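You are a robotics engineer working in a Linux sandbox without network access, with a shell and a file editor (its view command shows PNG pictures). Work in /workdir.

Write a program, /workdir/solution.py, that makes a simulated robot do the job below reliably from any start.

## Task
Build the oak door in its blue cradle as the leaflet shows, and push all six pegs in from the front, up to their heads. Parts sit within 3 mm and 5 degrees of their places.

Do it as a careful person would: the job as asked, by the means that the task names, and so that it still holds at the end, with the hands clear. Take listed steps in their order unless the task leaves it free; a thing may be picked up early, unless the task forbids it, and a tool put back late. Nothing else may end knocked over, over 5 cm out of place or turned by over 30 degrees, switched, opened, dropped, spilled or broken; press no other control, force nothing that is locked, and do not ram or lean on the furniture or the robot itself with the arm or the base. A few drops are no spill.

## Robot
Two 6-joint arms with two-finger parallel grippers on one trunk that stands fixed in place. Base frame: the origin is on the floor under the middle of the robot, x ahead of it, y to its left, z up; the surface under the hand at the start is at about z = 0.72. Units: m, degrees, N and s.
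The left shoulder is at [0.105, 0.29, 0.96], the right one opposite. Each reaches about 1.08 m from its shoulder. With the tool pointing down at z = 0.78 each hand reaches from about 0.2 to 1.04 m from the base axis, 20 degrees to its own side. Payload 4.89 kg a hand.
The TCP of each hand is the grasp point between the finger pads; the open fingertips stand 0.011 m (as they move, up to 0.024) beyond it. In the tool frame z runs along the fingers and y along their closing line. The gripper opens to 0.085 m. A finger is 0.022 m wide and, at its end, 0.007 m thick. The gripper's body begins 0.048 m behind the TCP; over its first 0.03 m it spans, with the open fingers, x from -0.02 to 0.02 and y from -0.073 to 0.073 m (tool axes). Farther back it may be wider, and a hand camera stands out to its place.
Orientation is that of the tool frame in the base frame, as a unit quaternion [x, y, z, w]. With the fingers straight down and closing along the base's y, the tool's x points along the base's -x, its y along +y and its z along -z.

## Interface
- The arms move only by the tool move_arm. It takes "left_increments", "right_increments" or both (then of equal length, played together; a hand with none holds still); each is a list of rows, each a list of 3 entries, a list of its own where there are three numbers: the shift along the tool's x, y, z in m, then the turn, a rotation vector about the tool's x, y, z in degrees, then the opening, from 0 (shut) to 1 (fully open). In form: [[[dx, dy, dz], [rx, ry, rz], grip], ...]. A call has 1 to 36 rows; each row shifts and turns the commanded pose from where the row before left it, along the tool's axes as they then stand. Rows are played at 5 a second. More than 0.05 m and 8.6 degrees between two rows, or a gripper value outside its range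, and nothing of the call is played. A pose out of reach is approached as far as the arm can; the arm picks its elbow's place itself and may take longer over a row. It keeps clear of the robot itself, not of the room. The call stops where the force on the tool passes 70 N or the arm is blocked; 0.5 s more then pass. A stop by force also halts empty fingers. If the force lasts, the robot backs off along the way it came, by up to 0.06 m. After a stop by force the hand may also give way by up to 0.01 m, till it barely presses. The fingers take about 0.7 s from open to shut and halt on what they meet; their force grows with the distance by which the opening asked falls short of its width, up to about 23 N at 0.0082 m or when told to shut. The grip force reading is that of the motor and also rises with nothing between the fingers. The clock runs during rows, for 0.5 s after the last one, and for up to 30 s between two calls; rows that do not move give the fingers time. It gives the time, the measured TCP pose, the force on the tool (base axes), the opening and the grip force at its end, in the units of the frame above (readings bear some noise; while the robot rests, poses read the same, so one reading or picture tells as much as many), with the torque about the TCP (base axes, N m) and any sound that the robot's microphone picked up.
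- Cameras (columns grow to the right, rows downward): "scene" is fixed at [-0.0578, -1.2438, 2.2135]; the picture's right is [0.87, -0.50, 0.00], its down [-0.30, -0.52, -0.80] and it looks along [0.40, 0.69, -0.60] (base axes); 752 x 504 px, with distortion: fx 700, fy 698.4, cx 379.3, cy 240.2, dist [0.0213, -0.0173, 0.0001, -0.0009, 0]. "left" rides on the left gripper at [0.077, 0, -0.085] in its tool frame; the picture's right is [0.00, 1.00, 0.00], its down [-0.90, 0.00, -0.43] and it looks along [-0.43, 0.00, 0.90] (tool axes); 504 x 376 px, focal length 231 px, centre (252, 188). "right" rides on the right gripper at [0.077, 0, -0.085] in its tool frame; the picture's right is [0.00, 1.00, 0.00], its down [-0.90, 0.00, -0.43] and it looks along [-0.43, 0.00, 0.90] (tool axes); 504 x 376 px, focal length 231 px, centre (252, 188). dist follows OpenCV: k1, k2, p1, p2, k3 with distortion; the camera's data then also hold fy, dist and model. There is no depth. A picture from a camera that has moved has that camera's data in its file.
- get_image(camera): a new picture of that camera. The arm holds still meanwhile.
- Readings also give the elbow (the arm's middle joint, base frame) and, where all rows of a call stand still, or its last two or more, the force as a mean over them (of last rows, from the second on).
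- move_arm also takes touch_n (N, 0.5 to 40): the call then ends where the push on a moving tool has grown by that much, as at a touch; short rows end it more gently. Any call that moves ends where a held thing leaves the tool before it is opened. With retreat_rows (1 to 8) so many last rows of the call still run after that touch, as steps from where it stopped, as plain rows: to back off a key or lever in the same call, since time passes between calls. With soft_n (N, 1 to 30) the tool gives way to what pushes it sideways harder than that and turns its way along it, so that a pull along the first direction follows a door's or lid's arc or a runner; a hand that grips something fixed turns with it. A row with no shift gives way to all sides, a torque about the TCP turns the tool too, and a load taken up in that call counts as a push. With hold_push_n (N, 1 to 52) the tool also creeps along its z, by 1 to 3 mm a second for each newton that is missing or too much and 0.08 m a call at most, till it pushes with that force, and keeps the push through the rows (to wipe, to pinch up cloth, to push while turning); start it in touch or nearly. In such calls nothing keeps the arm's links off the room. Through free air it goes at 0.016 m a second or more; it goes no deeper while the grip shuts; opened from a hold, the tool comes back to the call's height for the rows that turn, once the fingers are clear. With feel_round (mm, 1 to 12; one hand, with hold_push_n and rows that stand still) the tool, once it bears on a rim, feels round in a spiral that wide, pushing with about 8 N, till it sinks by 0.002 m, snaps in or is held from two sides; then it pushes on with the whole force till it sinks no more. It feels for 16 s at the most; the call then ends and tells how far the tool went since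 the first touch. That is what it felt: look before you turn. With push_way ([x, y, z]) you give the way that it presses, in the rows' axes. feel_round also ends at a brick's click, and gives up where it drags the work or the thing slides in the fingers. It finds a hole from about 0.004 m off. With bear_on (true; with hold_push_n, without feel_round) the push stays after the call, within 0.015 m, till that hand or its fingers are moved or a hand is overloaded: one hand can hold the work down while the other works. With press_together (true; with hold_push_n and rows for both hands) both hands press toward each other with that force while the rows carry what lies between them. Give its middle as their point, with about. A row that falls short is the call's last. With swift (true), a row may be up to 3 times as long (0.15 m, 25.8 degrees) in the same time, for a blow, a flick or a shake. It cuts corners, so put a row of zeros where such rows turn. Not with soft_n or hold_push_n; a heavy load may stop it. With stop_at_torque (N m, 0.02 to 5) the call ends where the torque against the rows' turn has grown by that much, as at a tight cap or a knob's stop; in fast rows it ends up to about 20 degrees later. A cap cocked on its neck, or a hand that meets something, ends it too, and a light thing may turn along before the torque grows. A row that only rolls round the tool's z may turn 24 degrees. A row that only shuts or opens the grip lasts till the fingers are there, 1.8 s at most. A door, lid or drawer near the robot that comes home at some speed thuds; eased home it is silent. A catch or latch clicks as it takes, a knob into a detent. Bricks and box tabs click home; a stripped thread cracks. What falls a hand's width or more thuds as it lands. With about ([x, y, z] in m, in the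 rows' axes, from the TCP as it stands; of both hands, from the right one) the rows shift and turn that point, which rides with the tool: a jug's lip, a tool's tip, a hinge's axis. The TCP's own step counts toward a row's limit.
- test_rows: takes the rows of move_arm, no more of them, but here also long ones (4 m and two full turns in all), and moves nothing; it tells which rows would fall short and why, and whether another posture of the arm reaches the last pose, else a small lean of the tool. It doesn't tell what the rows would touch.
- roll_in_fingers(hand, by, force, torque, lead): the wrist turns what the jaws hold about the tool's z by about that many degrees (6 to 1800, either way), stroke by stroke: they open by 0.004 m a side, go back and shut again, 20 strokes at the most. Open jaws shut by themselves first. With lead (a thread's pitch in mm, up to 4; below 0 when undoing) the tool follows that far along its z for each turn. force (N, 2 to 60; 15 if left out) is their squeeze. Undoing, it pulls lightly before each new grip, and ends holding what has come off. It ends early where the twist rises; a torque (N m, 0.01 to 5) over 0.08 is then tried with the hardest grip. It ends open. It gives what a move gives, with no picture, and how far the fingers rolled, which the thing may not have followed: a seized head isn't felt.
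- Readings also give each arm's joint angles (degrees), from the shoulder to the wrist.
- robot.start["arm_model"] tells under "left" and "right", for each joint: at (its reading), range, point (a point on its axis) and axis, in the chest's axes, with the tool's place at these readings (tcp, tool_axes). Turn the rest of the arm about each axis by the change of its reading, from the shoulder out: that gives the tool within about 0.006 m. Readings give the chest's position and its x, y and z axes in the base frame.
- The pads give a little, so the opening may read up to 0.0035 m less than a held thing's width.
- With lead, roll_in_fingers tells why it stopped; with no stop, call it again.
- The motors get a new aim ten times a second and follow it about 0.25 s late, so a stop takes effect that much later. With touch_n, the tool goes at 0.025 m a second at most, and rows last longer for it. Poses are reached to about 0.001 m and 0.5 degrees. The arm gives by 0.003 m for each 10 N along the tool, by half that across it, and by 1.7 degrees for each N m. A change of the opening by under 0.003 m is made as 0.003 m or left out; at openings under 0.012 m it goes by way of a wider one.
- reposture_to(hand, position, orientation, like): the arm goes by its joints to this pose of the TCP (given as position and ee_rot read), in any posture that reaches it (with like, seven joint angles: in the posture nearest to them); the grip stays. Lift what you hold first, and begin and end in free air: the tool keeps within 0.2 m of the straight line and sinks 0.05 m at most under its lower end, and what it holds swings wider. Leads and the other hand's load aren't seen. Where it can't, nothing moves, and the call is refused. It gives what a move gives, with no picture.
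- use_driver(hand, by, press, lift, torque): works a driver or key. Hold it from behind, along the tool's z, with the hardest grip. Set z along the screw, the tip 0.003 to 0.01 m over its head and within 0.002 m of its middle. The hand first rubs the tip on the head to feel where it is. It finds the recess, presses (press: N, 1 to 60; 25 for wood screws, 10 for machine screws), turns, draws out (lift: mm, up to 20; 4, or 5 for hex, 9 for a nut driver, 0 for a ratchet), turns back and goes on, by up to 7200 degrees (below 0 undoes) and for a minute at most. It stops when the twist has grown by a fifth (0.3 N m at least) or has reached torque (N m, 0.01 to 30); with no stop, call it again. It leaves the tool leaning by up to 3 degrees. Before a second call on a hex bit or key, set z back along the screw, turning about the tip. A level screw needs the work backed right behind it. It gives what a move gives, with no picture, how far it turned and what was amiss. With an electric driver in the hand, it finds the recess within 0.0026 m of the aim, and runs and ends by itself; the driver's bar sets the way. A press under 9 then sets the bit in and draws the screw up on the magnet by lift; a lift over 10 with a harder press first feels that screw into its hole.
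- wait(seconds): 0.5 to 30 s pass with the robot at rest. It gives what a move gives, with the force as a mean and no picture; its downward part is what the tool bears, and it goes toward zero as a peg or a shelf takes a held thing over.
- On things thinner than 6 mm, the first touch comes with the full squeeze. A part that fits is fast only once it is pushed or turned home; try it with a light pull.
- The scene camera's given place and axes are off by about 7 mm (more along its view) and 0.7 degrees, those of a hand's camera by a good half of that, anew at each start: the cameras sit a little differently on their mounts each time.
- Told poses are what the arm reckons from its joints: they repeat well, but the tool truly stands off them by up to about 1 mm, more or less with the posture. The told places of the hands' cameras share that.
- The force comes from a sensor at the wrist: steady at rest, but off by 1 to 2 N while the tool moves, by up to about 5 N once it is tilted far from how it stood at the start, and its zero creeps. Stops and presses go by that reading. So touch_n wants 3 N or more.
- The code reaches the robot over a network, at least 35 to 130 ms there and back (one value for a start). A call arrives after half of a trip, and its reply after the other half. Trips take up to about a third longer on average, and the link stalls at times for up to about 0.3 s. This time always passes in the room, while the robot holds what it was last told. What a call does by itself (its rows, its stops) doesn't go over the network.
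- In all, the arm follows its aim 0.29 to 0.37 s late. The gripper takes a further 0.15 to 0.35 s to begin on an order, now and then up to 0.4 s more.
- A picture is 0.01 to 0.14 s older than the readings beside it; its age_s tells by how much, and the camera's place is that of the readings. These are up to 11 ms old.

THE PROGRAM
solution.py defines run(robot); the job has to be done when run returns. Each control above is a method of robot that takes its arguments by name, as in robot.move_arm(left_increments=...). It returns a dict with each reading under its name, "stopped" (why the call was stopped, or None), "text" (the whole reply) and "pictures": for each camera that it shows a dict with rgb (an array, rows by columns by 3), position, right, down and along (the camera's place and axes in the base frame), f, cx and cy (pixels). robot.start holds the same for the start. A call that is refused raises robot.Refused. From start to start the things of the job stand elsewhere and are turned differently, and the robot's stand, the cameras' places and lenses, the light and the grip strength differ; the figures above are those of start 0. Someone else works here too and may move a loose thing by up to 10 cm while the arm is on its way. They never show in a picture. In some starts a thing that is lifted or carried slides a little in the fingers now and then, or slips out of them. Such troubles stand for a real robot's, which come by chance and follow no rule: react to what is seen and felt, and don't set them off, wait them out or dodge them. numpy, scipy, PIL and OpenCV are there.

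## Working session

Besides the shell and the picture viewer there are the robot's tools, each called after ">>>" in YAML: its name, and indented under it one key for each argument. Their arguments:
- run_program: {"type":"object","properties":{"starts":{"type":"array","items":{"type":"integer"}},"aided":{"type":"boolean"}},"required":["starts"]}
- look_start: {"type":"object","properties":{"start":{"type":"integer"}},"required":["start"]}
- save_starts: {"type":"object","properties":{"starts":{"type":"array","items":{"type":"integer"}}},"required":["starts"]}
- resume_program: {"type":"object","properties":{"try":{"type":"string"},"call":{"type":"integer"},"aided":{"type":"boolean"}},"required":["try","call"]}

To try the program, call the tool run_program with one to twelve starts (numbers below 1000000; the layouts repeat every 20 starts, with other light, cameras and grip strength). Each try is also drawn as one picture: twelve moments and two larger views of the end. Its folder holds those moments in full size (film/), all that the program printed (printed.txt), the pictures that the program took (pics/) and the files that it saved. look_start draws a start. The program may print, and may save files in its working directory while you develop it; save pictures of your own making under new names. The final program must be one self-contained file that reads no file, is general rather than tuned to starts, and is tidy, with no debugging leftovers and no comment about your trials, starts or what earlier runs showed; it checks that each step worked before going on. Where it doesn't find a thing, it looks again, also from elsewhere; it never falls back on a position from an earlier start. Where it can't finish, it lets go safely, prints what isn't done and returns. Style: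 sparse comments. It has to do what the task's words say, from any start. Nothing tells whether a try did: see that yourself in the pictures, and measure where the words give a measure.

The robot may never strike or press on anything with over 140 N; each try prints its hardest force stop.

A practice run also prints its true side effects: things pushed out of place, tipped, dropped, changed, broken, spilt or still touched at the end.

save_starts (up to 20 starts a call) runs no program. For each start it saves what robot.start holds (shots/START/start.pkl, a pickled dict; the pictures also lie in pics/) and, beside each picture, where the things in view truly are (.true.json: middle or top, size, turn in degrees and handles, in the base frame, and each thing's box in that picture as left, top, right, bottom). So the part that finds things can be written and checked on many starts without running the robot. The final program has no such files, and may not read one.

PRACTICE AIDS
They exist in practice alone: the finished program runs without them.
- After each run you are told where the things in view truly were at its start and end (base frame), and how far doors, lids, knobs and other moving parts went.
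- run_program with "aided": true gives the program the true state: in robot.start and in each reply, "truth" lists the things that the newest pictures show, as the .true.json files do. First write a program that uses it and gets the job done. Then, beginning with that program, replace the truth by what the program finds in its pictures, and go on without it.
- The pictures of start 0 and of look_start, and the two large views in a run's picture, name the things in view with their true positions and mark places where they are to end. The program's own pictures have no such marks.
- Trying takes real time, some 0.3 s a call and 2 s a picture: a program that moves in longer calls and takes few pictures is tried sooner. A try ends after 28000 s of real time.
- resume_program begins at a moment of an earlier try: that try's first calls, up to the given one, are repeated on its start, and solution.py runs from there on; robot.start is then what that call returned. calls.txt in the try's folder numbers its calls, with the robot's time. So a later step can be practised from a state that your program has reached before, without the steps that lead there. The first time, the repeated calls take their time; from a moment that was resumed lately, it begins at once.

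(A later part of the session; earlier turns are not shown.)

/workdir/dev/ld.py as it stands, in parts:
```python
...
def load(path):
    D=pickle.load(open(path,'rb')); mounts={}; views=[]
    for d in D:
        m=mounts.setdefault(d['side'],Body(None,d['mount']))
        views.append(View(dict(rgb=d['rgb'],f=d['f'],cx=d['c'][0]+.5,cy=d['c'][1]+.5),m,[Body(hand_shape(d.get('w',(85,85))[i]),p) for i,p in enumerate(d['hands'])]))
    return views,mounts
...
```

View /workdir/runs/061_start271/film.png

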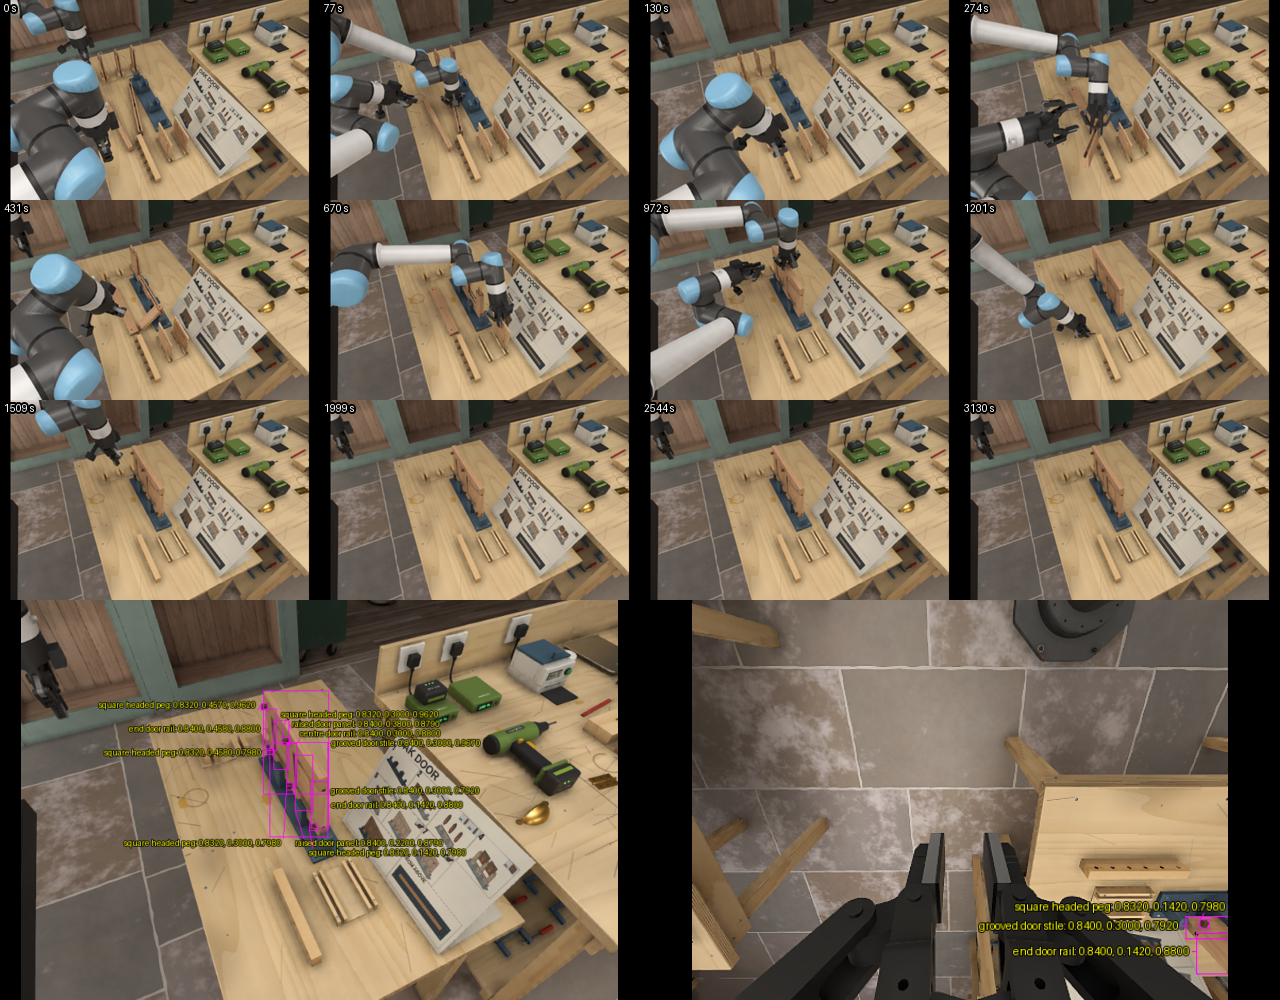

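```bash
cd /workdir; sed -n 556,600p runs/061_start271/calls.txt | tr '\n' ';'; echo; python3 - <<'EOF'
import cv2,numpy as np,json,glob,os
def pics(run):
    return sorted(glob.glob(f'runs/{run}/pics/*.png'),key=lambda p:int(os.path.basename(p).split('_')[0]))
P=pics('061_start271')
print(json.load(open(P[200][:-4]+'.json')))
for i,p in enumerate(P):
    n=int(os.path.basename(p).split('_')[0])
    if 590<n<700:
        j=json.load(open(p[:-4]+'.json')); print(i,os.path.basename(p),np.round(j['position'],2),np.round(j['along'],2))
EOF
```

```text
556 1337.2 s move_arm;557 1337.3 s get_image;558 1338.9 s move_arm;559 1341.5 s move_arm;560 1343.6 s move_arm;561 1346.3 s move_arm;562 1349.8 s move_arm;563 1352.8 s move_arm;564 1352.8 s get_image;565 1355.1 s move_arm;566 1357.2 s wait;567 1359.0 s move_arm;568 1362.8 s move_arm;569 1366.2 s move_arm;570 1366.2 s get_image;571 1368.2 s move_arm;572 1368.3 s get_image;573 1370.9 s move_arm;574 1371.0 s get_image;575 1373.2 s move_arm;576 1373.2 s get_image;577 1377.2 s move_arm;578 1377.3 s get_image;579 1379.5 s move_arm;580 1379.5 s get_image;581 1383.2 s move_arm;582 1387.0 s move_arm;583 1387.1 s get_image;584 1389.7 s move_arm;585 1389.8 s get_image;586 1392.3 s move_arm;587 1392.3 s get_image;588 1394.7 s move_arm;589 1394.7 s get_image;590 1397.7 s move_arm;591 1397.7 s get_image;592 1431.7 s move_arm;593 1435.3 s move_arm;594 1435.3 s get_image;595 1438.0 s move_arm;596 1438.0 s get_image;597 1440.5 s move_arm;598 1440.5 s get_image;599 1442.6 s move_arm;600 1442.6 s get_image;
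{'position': [0.6112, 0.3354, 1.1176], 'right': [0.256, 0.9666, -0.0103], 'down': [0.7659, -0.1963, 0.6123], 'along': [0.5899, -0.1646, -0.7905], 'f': 231.4, 'cx': 252.0, 'cy': 188.0, 'age_s': 0.038}
150 596_left.png [0.53 0.3  0.8 ] [ 0.79  0.   -0.62]
151 599_left.png [0.66 0.3  1.01] [ 0.82  0.   -0.57]
152 612_left.png [ 0.53 -0.12  0.84] [ 0.83 -0.   -0.56]
153 619_left.png [0.53 0.14 0.8 ] [ 0.79  0.   -0.62]
154 625_left.png [0.54 0.69 1.05] [ 0.71 -0.5  -0.49]
155 627_left.png [0.55 0.56 1.09] [ 0.63 -0.45 -0.63]
156 629_left.png [0.61 0.3  1.12] [ 0.61 -0.01 -0.79]
157 631_left.png [0.54 0.1  1.08] [ 0.7   0.4  -0.59]
158 633_left.png [0.64 0.62 1.14] [ 0.69 -0.34 -0.64]
159 635_left.png [0.56 0.72 1.19] [ 0.58 -0.11 -0.81]
160 638_right.png [ 0.68 -0.32  1.1 ] [ 0.23  0.84 -0.49]
161 640_right.png [ 0.53 -0.08  1.15] [ 0.6   0.49 -0.63]
162 642_right.png [0.47 0.02 1.11] [ 0.81 -0.01 -0.59]
163 644_right.png [0.46 0.04 1.21] [ 0.71  0.39 -0.59]
164 646_right.png [ 0.56 -0.12  1.12] [ 0.69 -0.06 -0.72]
165 650_left.png [0.57 0.76 1.08] [ 0.56 -0.67 -0.49]
166 652_left.png [0.52 0.47 1.09] [ 0.76 -0.14 -0.63]
167 654_left.png [0.61 0.23 1.15] [ 0.55  0.25 -0.79]
168 656_left.png [0.55 0.1  1.08] [ 0.69  0.41 -0.59]
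169 658_left.png [0.63 0.61 1.14] [ 0.69 -0.33 -0.64]
170 660_left.png [0.58 0.66 1.15] [ 0.57  0.14 -0.81]
171 663_right.png [ 0.62 -0.26  1.07] [ 0.44  0.75 -0.49]
172 665_right.png [ 0.58 -0.12  1.15] [ 0.47  0.62 -0.64]
173 667_right.png [ 0.55 -0.07  1.14] [ 0.65  0.3  -0.7 ]
174 669_right.png [0.46 0.03 1.21] [ 0.7   0.4  -0.59]
175 671_right.png [ 0.56 -0.2   1.12] [ 0.66  0.23 -0.72]
176 674_left.png [0.57 0.76 1.08] [ 0.55 -0.68 -0.49]
177 676_left.png [0.52 0.47 1.09] [ 0.76 -0.15 -0.63]
178 679_left.png [0.61 0.23 1.15] [ 0.56  0.25 -0.79]
179 681_left.png [0.54 0.1  1.08] [ 0.69  0.41 -0.59]
180 683_left.png [0.63 0.61 1.14] [ 0.69 -0.33 -0.64]
181 685_left.png [0.58 0.66 1.15] [ 0.57  0.14 -0.81]
182 688_right.png [ 0.62 -0.25  1.07] [ 0.45  0.75 -0.49]
183 690_right.png [ 0.58 -0.12  1.15] [ 0.47  0.61 -0.63]
184 692_right.png [ 0.55 -0.07  1.14] [ 0.65  0.29 -0.7 ]
185 694_right.png [0.46 0.04 1.21] [ 0.7   0.4  -0.59]
186 696_right.png [ 0.56 -0.2   1.12] [ 0.65  0.23 -0.72]
187 699_left.png [0.57 0.76 1.08] [ 0.55 -0.68 -0.49]
```

```bash
cd /workdir; python3 - <<'EOF'
import cv2,numpy as np,json,glob,os
off={0:(0,0),7:(0,0),8:(0,0),9:(0,0),1:(-50,-250),2:(-50,-50),11:(-50,-50),3:(0,-100),4:(0,-500),5:(-150,50),6:(-50,-150),13:(0,-200)}
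rows=[]
for s in (260,261,262,263,264,265,266,267,268,269,273):
    P=sorted(glob.glob(f'runs/061_start{s}/pics/*.png'),key=lambda p:int(os.path.basename(p).split('_')[0]))[-6:]
    cx,cy=np.add((890,350),off[s%20])/1000
    pts=[(cx-.016,cy+dy,z) for dy,z in ((.1575,.798),(0,.798),(-.1575,.798),(-.1575,.962),(0,.962),(.1575,.962))]
    row=[]
    for p,pt in zip(P,pts):
        j=json.load(open(p[:-4]+'.json')); d=np.subtract(pt,j['position']); z=d@j['along']
        u,v=j['cx']+j['f']*(d@j['right'])/z,j['cy']+j['f']*(d@j['down'])/z
        row.append(cv2.rotate(cv2.resize(cv2.getRectSubPix(cv2.imread(p),(56,56),(float(u),float(v))),None,fx=2.2,fy=2.2,interpolation=cv2.INTER_CUBIC),cv2.ROTATE_180))
    c=np.vstack(row).copy(); cv2.putText(c,str(s),(2,14),0,.5,(255,255,255),1); rows.append(c)
cv2.imwrite('v/pegs61.png',np.hstack(rows))
EOF
```

```text
(no output)
```

View /workdir/v/pegs61.png

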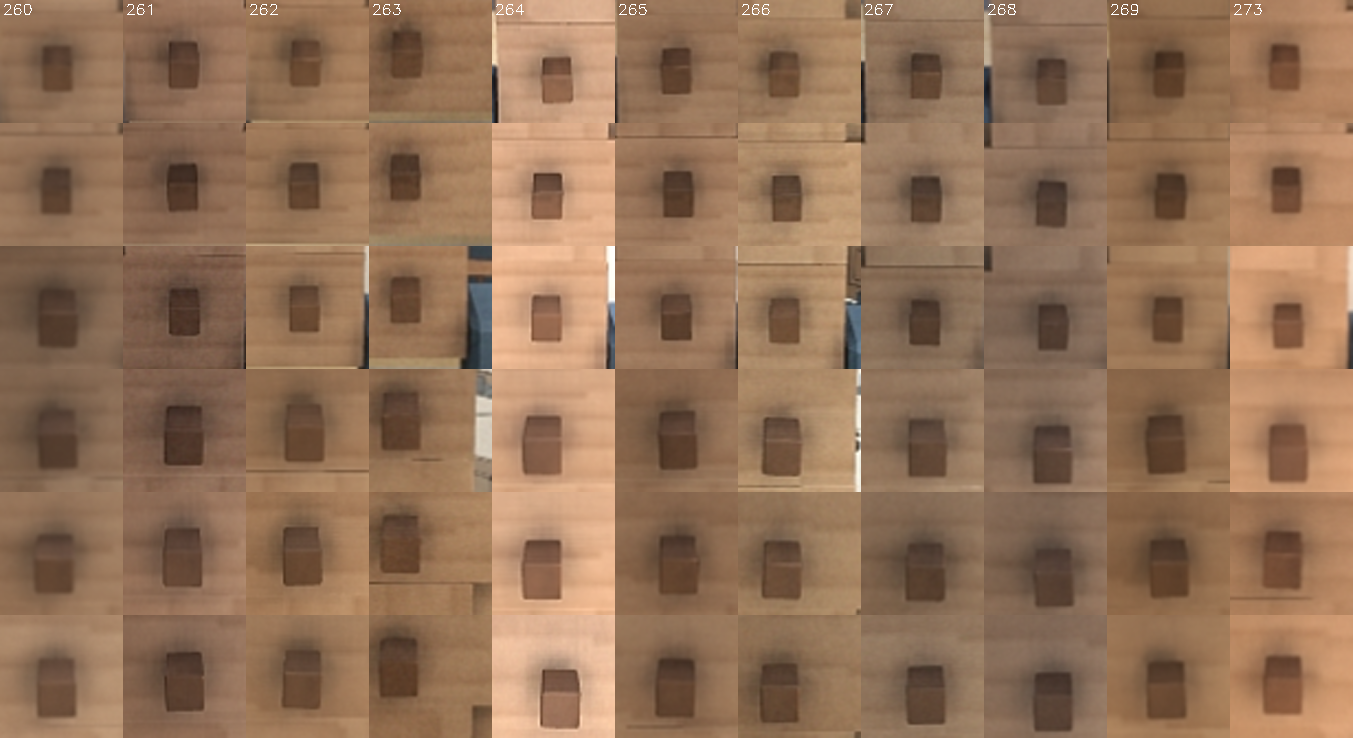

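```bash
cd /workdir; python3 - <<'EOF'
import cv2,numpy as np
n=['619_left','625_left','627_left','629_left','631_left','633_left','638_right','640_right','644_right']
I=[cv2.rotate(cv2.imread(f'runs/061_start271/pics/{k}.png'),cv2.ROTATE_180) for k in n]
for k,i in zip(n,I): cv2.putText(i,k,(4,16),0,.5,(255,255,255),1)
cv2.imwrite('v/lost271.png',np.vstack([np.hstack(I[r:r+3]) for r in (0,3,6)]))
EOF
```

```text
(no output)
```

View /workdir/v/lost271.png

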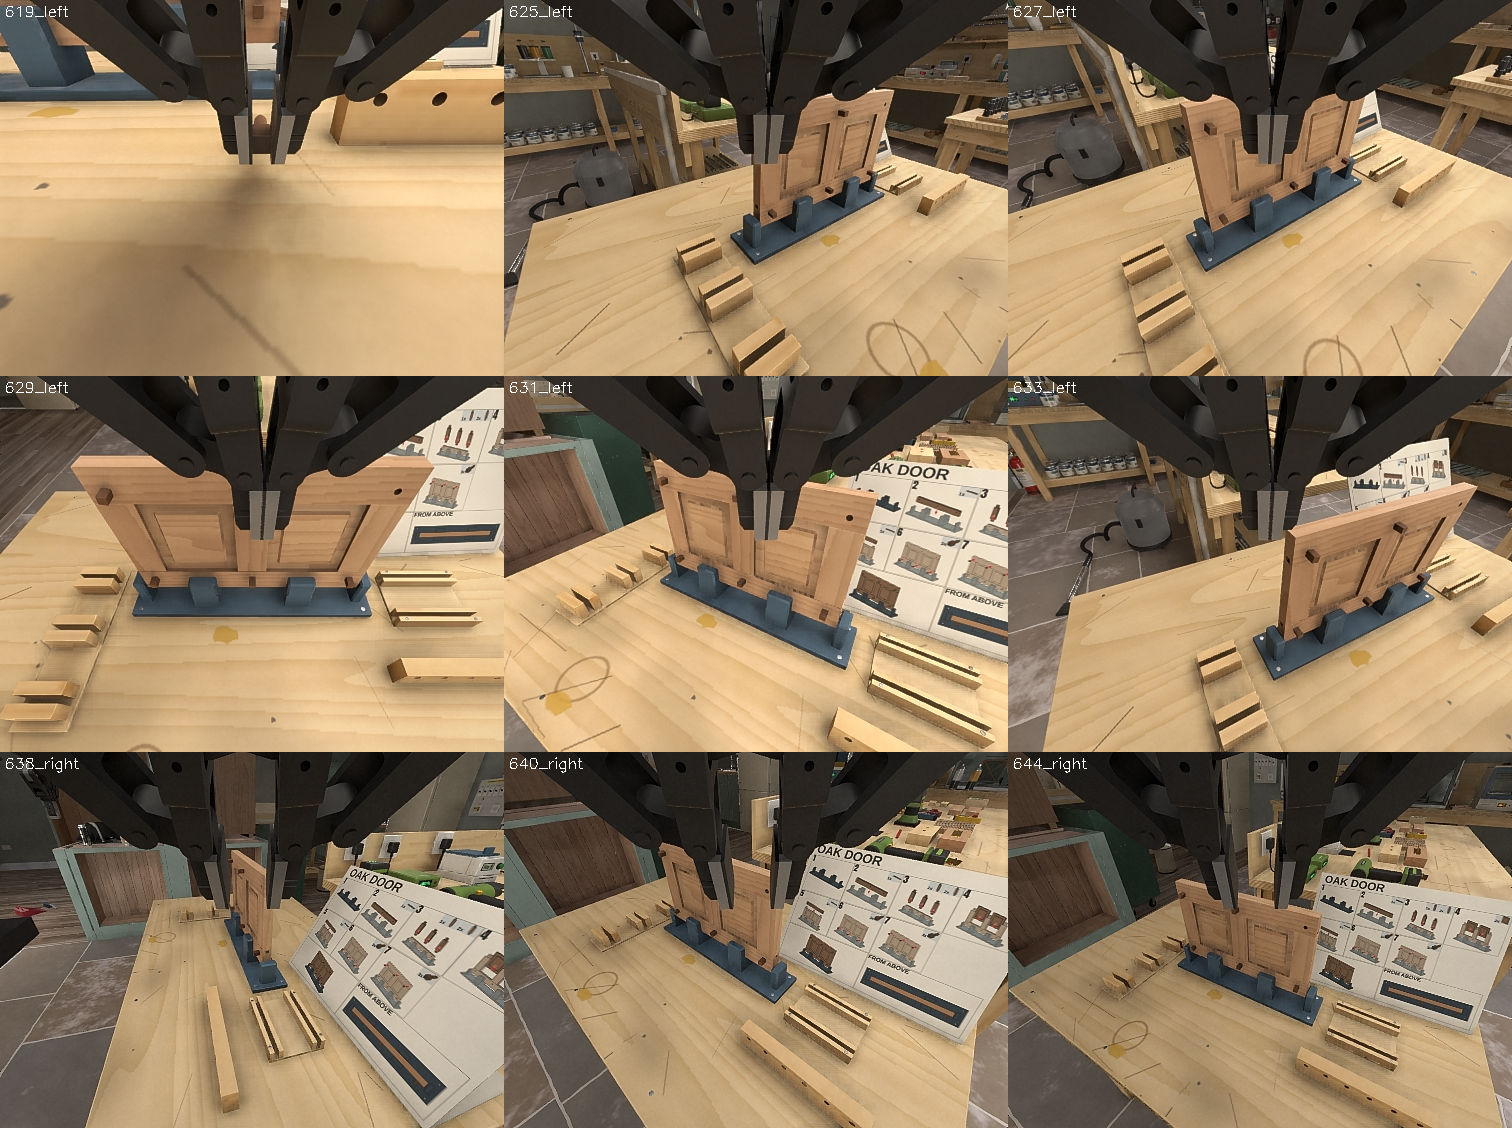

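```bash
cd /workdir; python3 - <<'EOF'
import cv2,numpy as np,json,glob,os
P=sorted(glob.glob('runs/061_start271/pics/*.png'),key=lambda p:int(os.path.basename(p).split('_')[0]))
L=[]
for p in P:
    if int(os.path.basename(p).split('_')[0])>620:
        j=json.load(open(p[:-4]+'.json')); L.append((j['position'][0],p,j))
L.sort(key=lambda t:-t[0])
sel=[t for t in L if 'right' in t[1]][:2]+[t for t in L if 'left' in t[1]][:2]
low=sorted(L,key=lambda t:(t[2]['position'][2]-.72)/(.84-t[2]['position'][0]+1e-3) if t[0]<.6 else 9)[:2]
I=[]
for _,p,j in sel+low:
    d=np.subtract((.86,.22,.73),j['position']); z=d@j['along']; u,v=j['cx']+j['f']*(d@j['right'])/z,j['cy']+j['f']*(d@j['down'])/z
    i=cv2.rotate(cv2.resize(cv2.getRectSubPix(cv2.imread(p),(200,170),(float(u),float(v))),None,fx=2.6,fy=2.6,interpolation=cv2.INTER_CUBIC),cv2.ROTATE_180)
    cv2.putText(i,os.path.basename(p)+str(np.round(j['position'],2)),(4,16),0,.5,(255,255,255),1); I.append(i)
cv2.imwrite('v/lost271b.png',np.vstack([np.hstack(I[:3]),np.hstack(I[3:])]))
EOF
sed -n '/^class Hunt/,$p' src/e_find.py | head -120
```

```text
class Hunt:
    """Looks for oak parts that may lie anyhow, in the oak that the known bodies don't account for."""

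    def __init__(self, views, table):
        self.views, self.table, self.random = views, table, np.random.default_rng(0)
        self.colours = [oak(view, table) for view in views]
        self.votes, self.masks = [], {}

    def covered(self, view, bodies):
        for body in bodies:
            if (view, body, body.pose.tobytes()) not in self.masks:
                self.masks[view, body, body.pose.tobytes()] = view.covered([body]) > 0.3
        return np.any([self.masks[view, body, body.pose.tobytes()] for body in bodies], 0)

    def assume(self, known):
        """Each pixel votes for or against a further part; it abstains where a known body may hide one."""
        self.votes = [colour * ~self.covered(view, view.hands + [b for b in known if b.shape in SYMMETRY])
                      - (1 - colour) * ~self.covered(view, view.hands + known)
                      for view, colour in zip(self.views, self.colours)]

    def poll(self, points):
        return [cv2.remap(votes, view.project(points).astype(np.float32), None, cv2.INTER_LINEAR)
                for view, votes in zip(self.views, self.votes)]

    def agreement(self, shape, poses):
        """For each pose, the share of the shape's outline that shows as oak less the share that doesn't."""
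        points, areas = shape.skin
        total = 0
        for view, votes in zip(self.views, self.poll(apply(poses, points))):
            sight = ((view.eye() - poses[:, :3, 3])[:, None] @ poses[:, :3, :3])[:, 0]
            distance = norm(sight, axis=1)
            total += (votes * abs(sight @ areas.T)).sum(1) / distance * (400 / distance.clip(250)) ** 2
        return 2 * total / (len(self.views) * norm(areas, axis=1).sum())

    def oddness(self, shape, poses):
        """Fallen parts seldom stay high above the table, least of all pegs."""
        height = (poses[:, 2, :3] @ shape.skin[0].T).min(1) + poses[:, 2, 3] - self.table[2, 3]
        return np.interp(height, (-500, 0, 12, 40, 400), (10, 0, 0.01, 0.3 * (shape is PEG) + 0.03, 0.4))

    def within(self, points):
        local = apply(inv(self.table), points)
        return (abs(local) < (360, 600, 300)).all(1) & ~LEAFLET.holds(local - 15 * X).astype(bool)

    def seeds(self):
        """Places that show as unaccounted oak from many sides, the likeliest first."""
        places = []
        for view, votes in zip(self.views, self.votes):
            pixels = self.random.permutation(np.argwhere(votes > 0.5))[:3000, ::-1]
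            rays = np.c_[(pixels - view.centre) / view.focal, np.ones(len(pixels))] @ view.camera()[:3, :3].T
            heights = self.table[2, 3] + 3 + 280 * self.random.random((20, len(rays))) ** 3
            found = view.eye() + rays * ((heights - view.eye()[2]) / rays[:, 2])[..., None]
            places.append(found.reshape(-1, 3)[self.within(found.reshape(-1, 3))])
        places = np.vstack(places + [self.table[:3, 3]])
        scores = np.concatenate([sum(np.minimum(votes, 2 * votes) for votes in self.poll(some[None]))[0]
                                 for some in np.array_split(places, len(places) // 30000 + 1)])
        best = places[np.argsort(-scores)[:20000]]
        return best[np.sort(np.unique(best // 8, axis=0, return_index=True)[1])]

    def climb(self, shape, poses, known):
        """Lets many guesses wander towards better agreement, dropping the worst as their steps shrink."""
        size, rounds, probes = norm(shape.hi), 36, self.random.permutation(shape.skin[0])[:50]
        for i, step in enumerate(np.geomspace(size / 4, 0.5, rounds)):
            tries = max(14, 700 // len(poses))
            twists = self.random.normal(size=(len(poses) * tries, 6)) * np.repeat((step, np.degrees(step / size)), 3)
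            twists[:, 3:] *= np.minimum(size / np.hypot(np.roll(shape.hi, 1), np.roll(shape.hi, 2)), 6)
            moves = twist(twists * (self.random.random(twists.shape) < 0.5)).reshape(len(poses), tries, 4, 4)
            moves[:, 0] = np.eye(4)
            moves[:, 1:4] = moves[:, 1:4] @ QUARTER_TURNS[self.random.integers(24, size=(len(poses), 3))]
            trials = (poses[:, None] @ moves).reshape(-1, 4, 4)
            scores = self.agreement(shape, trials) - self.oddness(shape, trials) + self.within(trials[:, :3, 3])
            if i > 12:
                depths = -distances(apply(trials, probes).reshape(-1, 3), 0, known).reshape(len(trials), -1)
                scores -= np.clip(depths / 4 - 0.4, 0, 1).mean(1)
            scores = scores.reshape(len(poses), tries)
            order = np.argsort(-scores.max(1))[:max(4, int(200 * 0.87 ** i))]
            poses = trials[order * tries + scores[order].argmax(1)]
        return poses[0]

    def credit(self, body, known):
        """How well the pictures bear a body out; nothing if it shows the wrong colour or rests on nothing."""
        shape, poses = body.shape, body.pose[None]
        resting = spacing(shape, poses, known + [Body(TABLE, self.table)]) < 6 and not buried(body, known)
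        oaken = self.agreement(shape, poses)[0] > self.oddness(shape, poses)[0] / (1 if shape is PEG else 4) - 0.02
        share, pieces = support(self.views, body, known)
        return (resting and oaken) * share * pieces / (pieces + 3)

    def find(self, part, known, seats=()):
        """Moves a part to where it agrees best with the pictures; tells whether they bear that out."""
        self.assume(known)
        places, rivals = self.seeds(), [Body(part.shape, pose) for pose in (part.pose, *seats)]
        for rival in rivals:
            polish(self.views, rival, known)
        for attempt in range(8 if part.shape is PEG else 4):
            guesses = twist(np.c_[np.resize(places, (200, 3)), Rotation.random(200, attempt).as_rotvec(degrees=True)])
            guesses[:10 * (attempt == 0)] = part.pose
            rivals.append(Body(part.shape, self.climb(part.shape, guesses, known)))
            polish(self.views, rivals[-1], known)
            lay_flat(self.views, rivals[-1], known, self.table)
            if self.credit(rivals[-1], known) > (0.5 if part.shape is PANEL else 0.6):
                break
            if part.shape is PEG or attempt:
                places = places[norm(places - rivals[-1].pose[:3, 3], axis=1) > 60]
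        credits = {rival: self.credit(rival, known) for rival in rivals}
        rivals = [rival for rival in rivals if credits[rival] > max(IN_SIGHT, max(credits.values()) - 0.1)]
        if rivals:
            part.pose = max(rivals, key=lambda rival: evidence(self.views, rival, known)).pose
        return bool(rivals)


def polish(views, part, scene):
    """Lays a roughly known part on the edges seen; its roll round its length is least sure, so several are tried."""
    reach = np.r_[2, 2, 2, np.degrees(2 / np.hypot(np.roll(part.shape.hi, 1), np.roll(part.shape.hi, 2)))]
    twists, best = np.random.default_rng(0).normal(size=(4000, 6)) * reach, -1
    twists[0] = 0
    for roll in (0, 90, 30, 150, 60, 120):
        rival = Body(part.shape, part.pose @ turn(part.shape.length, roll))
        for scale in (1.5, 1, 0.5):
            snap(views, rival, scene, scale * twists, rival.pose, 0.01)
            turn_right(views, rival, scene, 0)
        fit(views, {rival: tuple(reach)}, scene, reaches=COARSE[2:], arm_error=(0.3, 0.05))
```

View /workdir/v/lost271b.png

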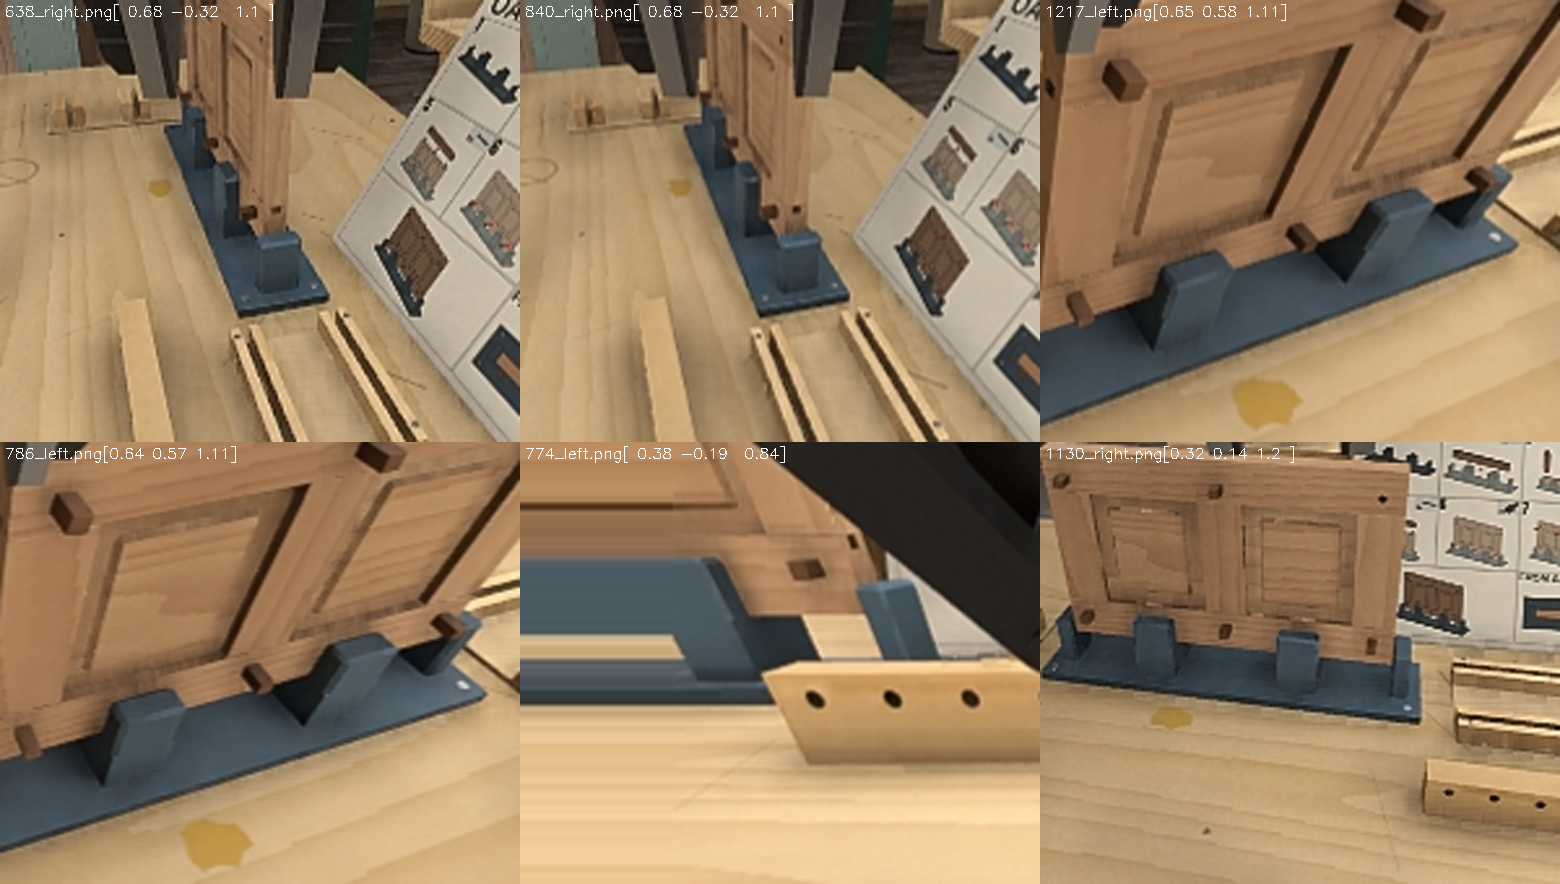

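```bash
cd /workdir; cmp solution.py runs/061_start260/solution.py && echo "solution.py is the tested file"; grep -n "robot.wait" solution.py; grep -cE "pickle|truth|open\(" solution.py; for s in 260 261 262 263 264 265 266 267 268 269 271 273; do echo -n "$s:$(ls -d runs/*_start$s | wc -l) "; done; echo; python3 - <<'EOF'
import json,glob,os
# a table-wide search shows as a run of many high views after the first survey
for s in (260,261,262,263,264,265,266,267,268,269,271,273):
    P=sorted(glob.glob(f'runs/061_start{s}/pics/*.json'),key=lambda p:int(os.path.basename(p).split('_')[0]))
    hi=''.join('H' if (j:=json.load(open(p)))['position'][2]>1.03 and j['along'][2]<-.45 and 'scene' not in p else '.' for p in P)
    import re; print(s,[len(m) for m in re.findall('H{7,}',hi)])
EOF
```

```text
solution.py is the tested file
695:            self.read(self.robot.wait(seconds=1.5))
0
260:1 261:1 262:1 263:1 264:1 265:1 266:1 267:1 268:1 269:1 271:1 273:1 
260 [9]
261 [9]
262 [9, 11, 10]
263 [9, 11, 11, 11, 9, 11]
264 [9]
265 [9]
266 [9]
267 [9]
268 [9]
269 [9]
271 [9, 11, 11, 11, 11, 66, 226]
273 [9, 11, 11]
```

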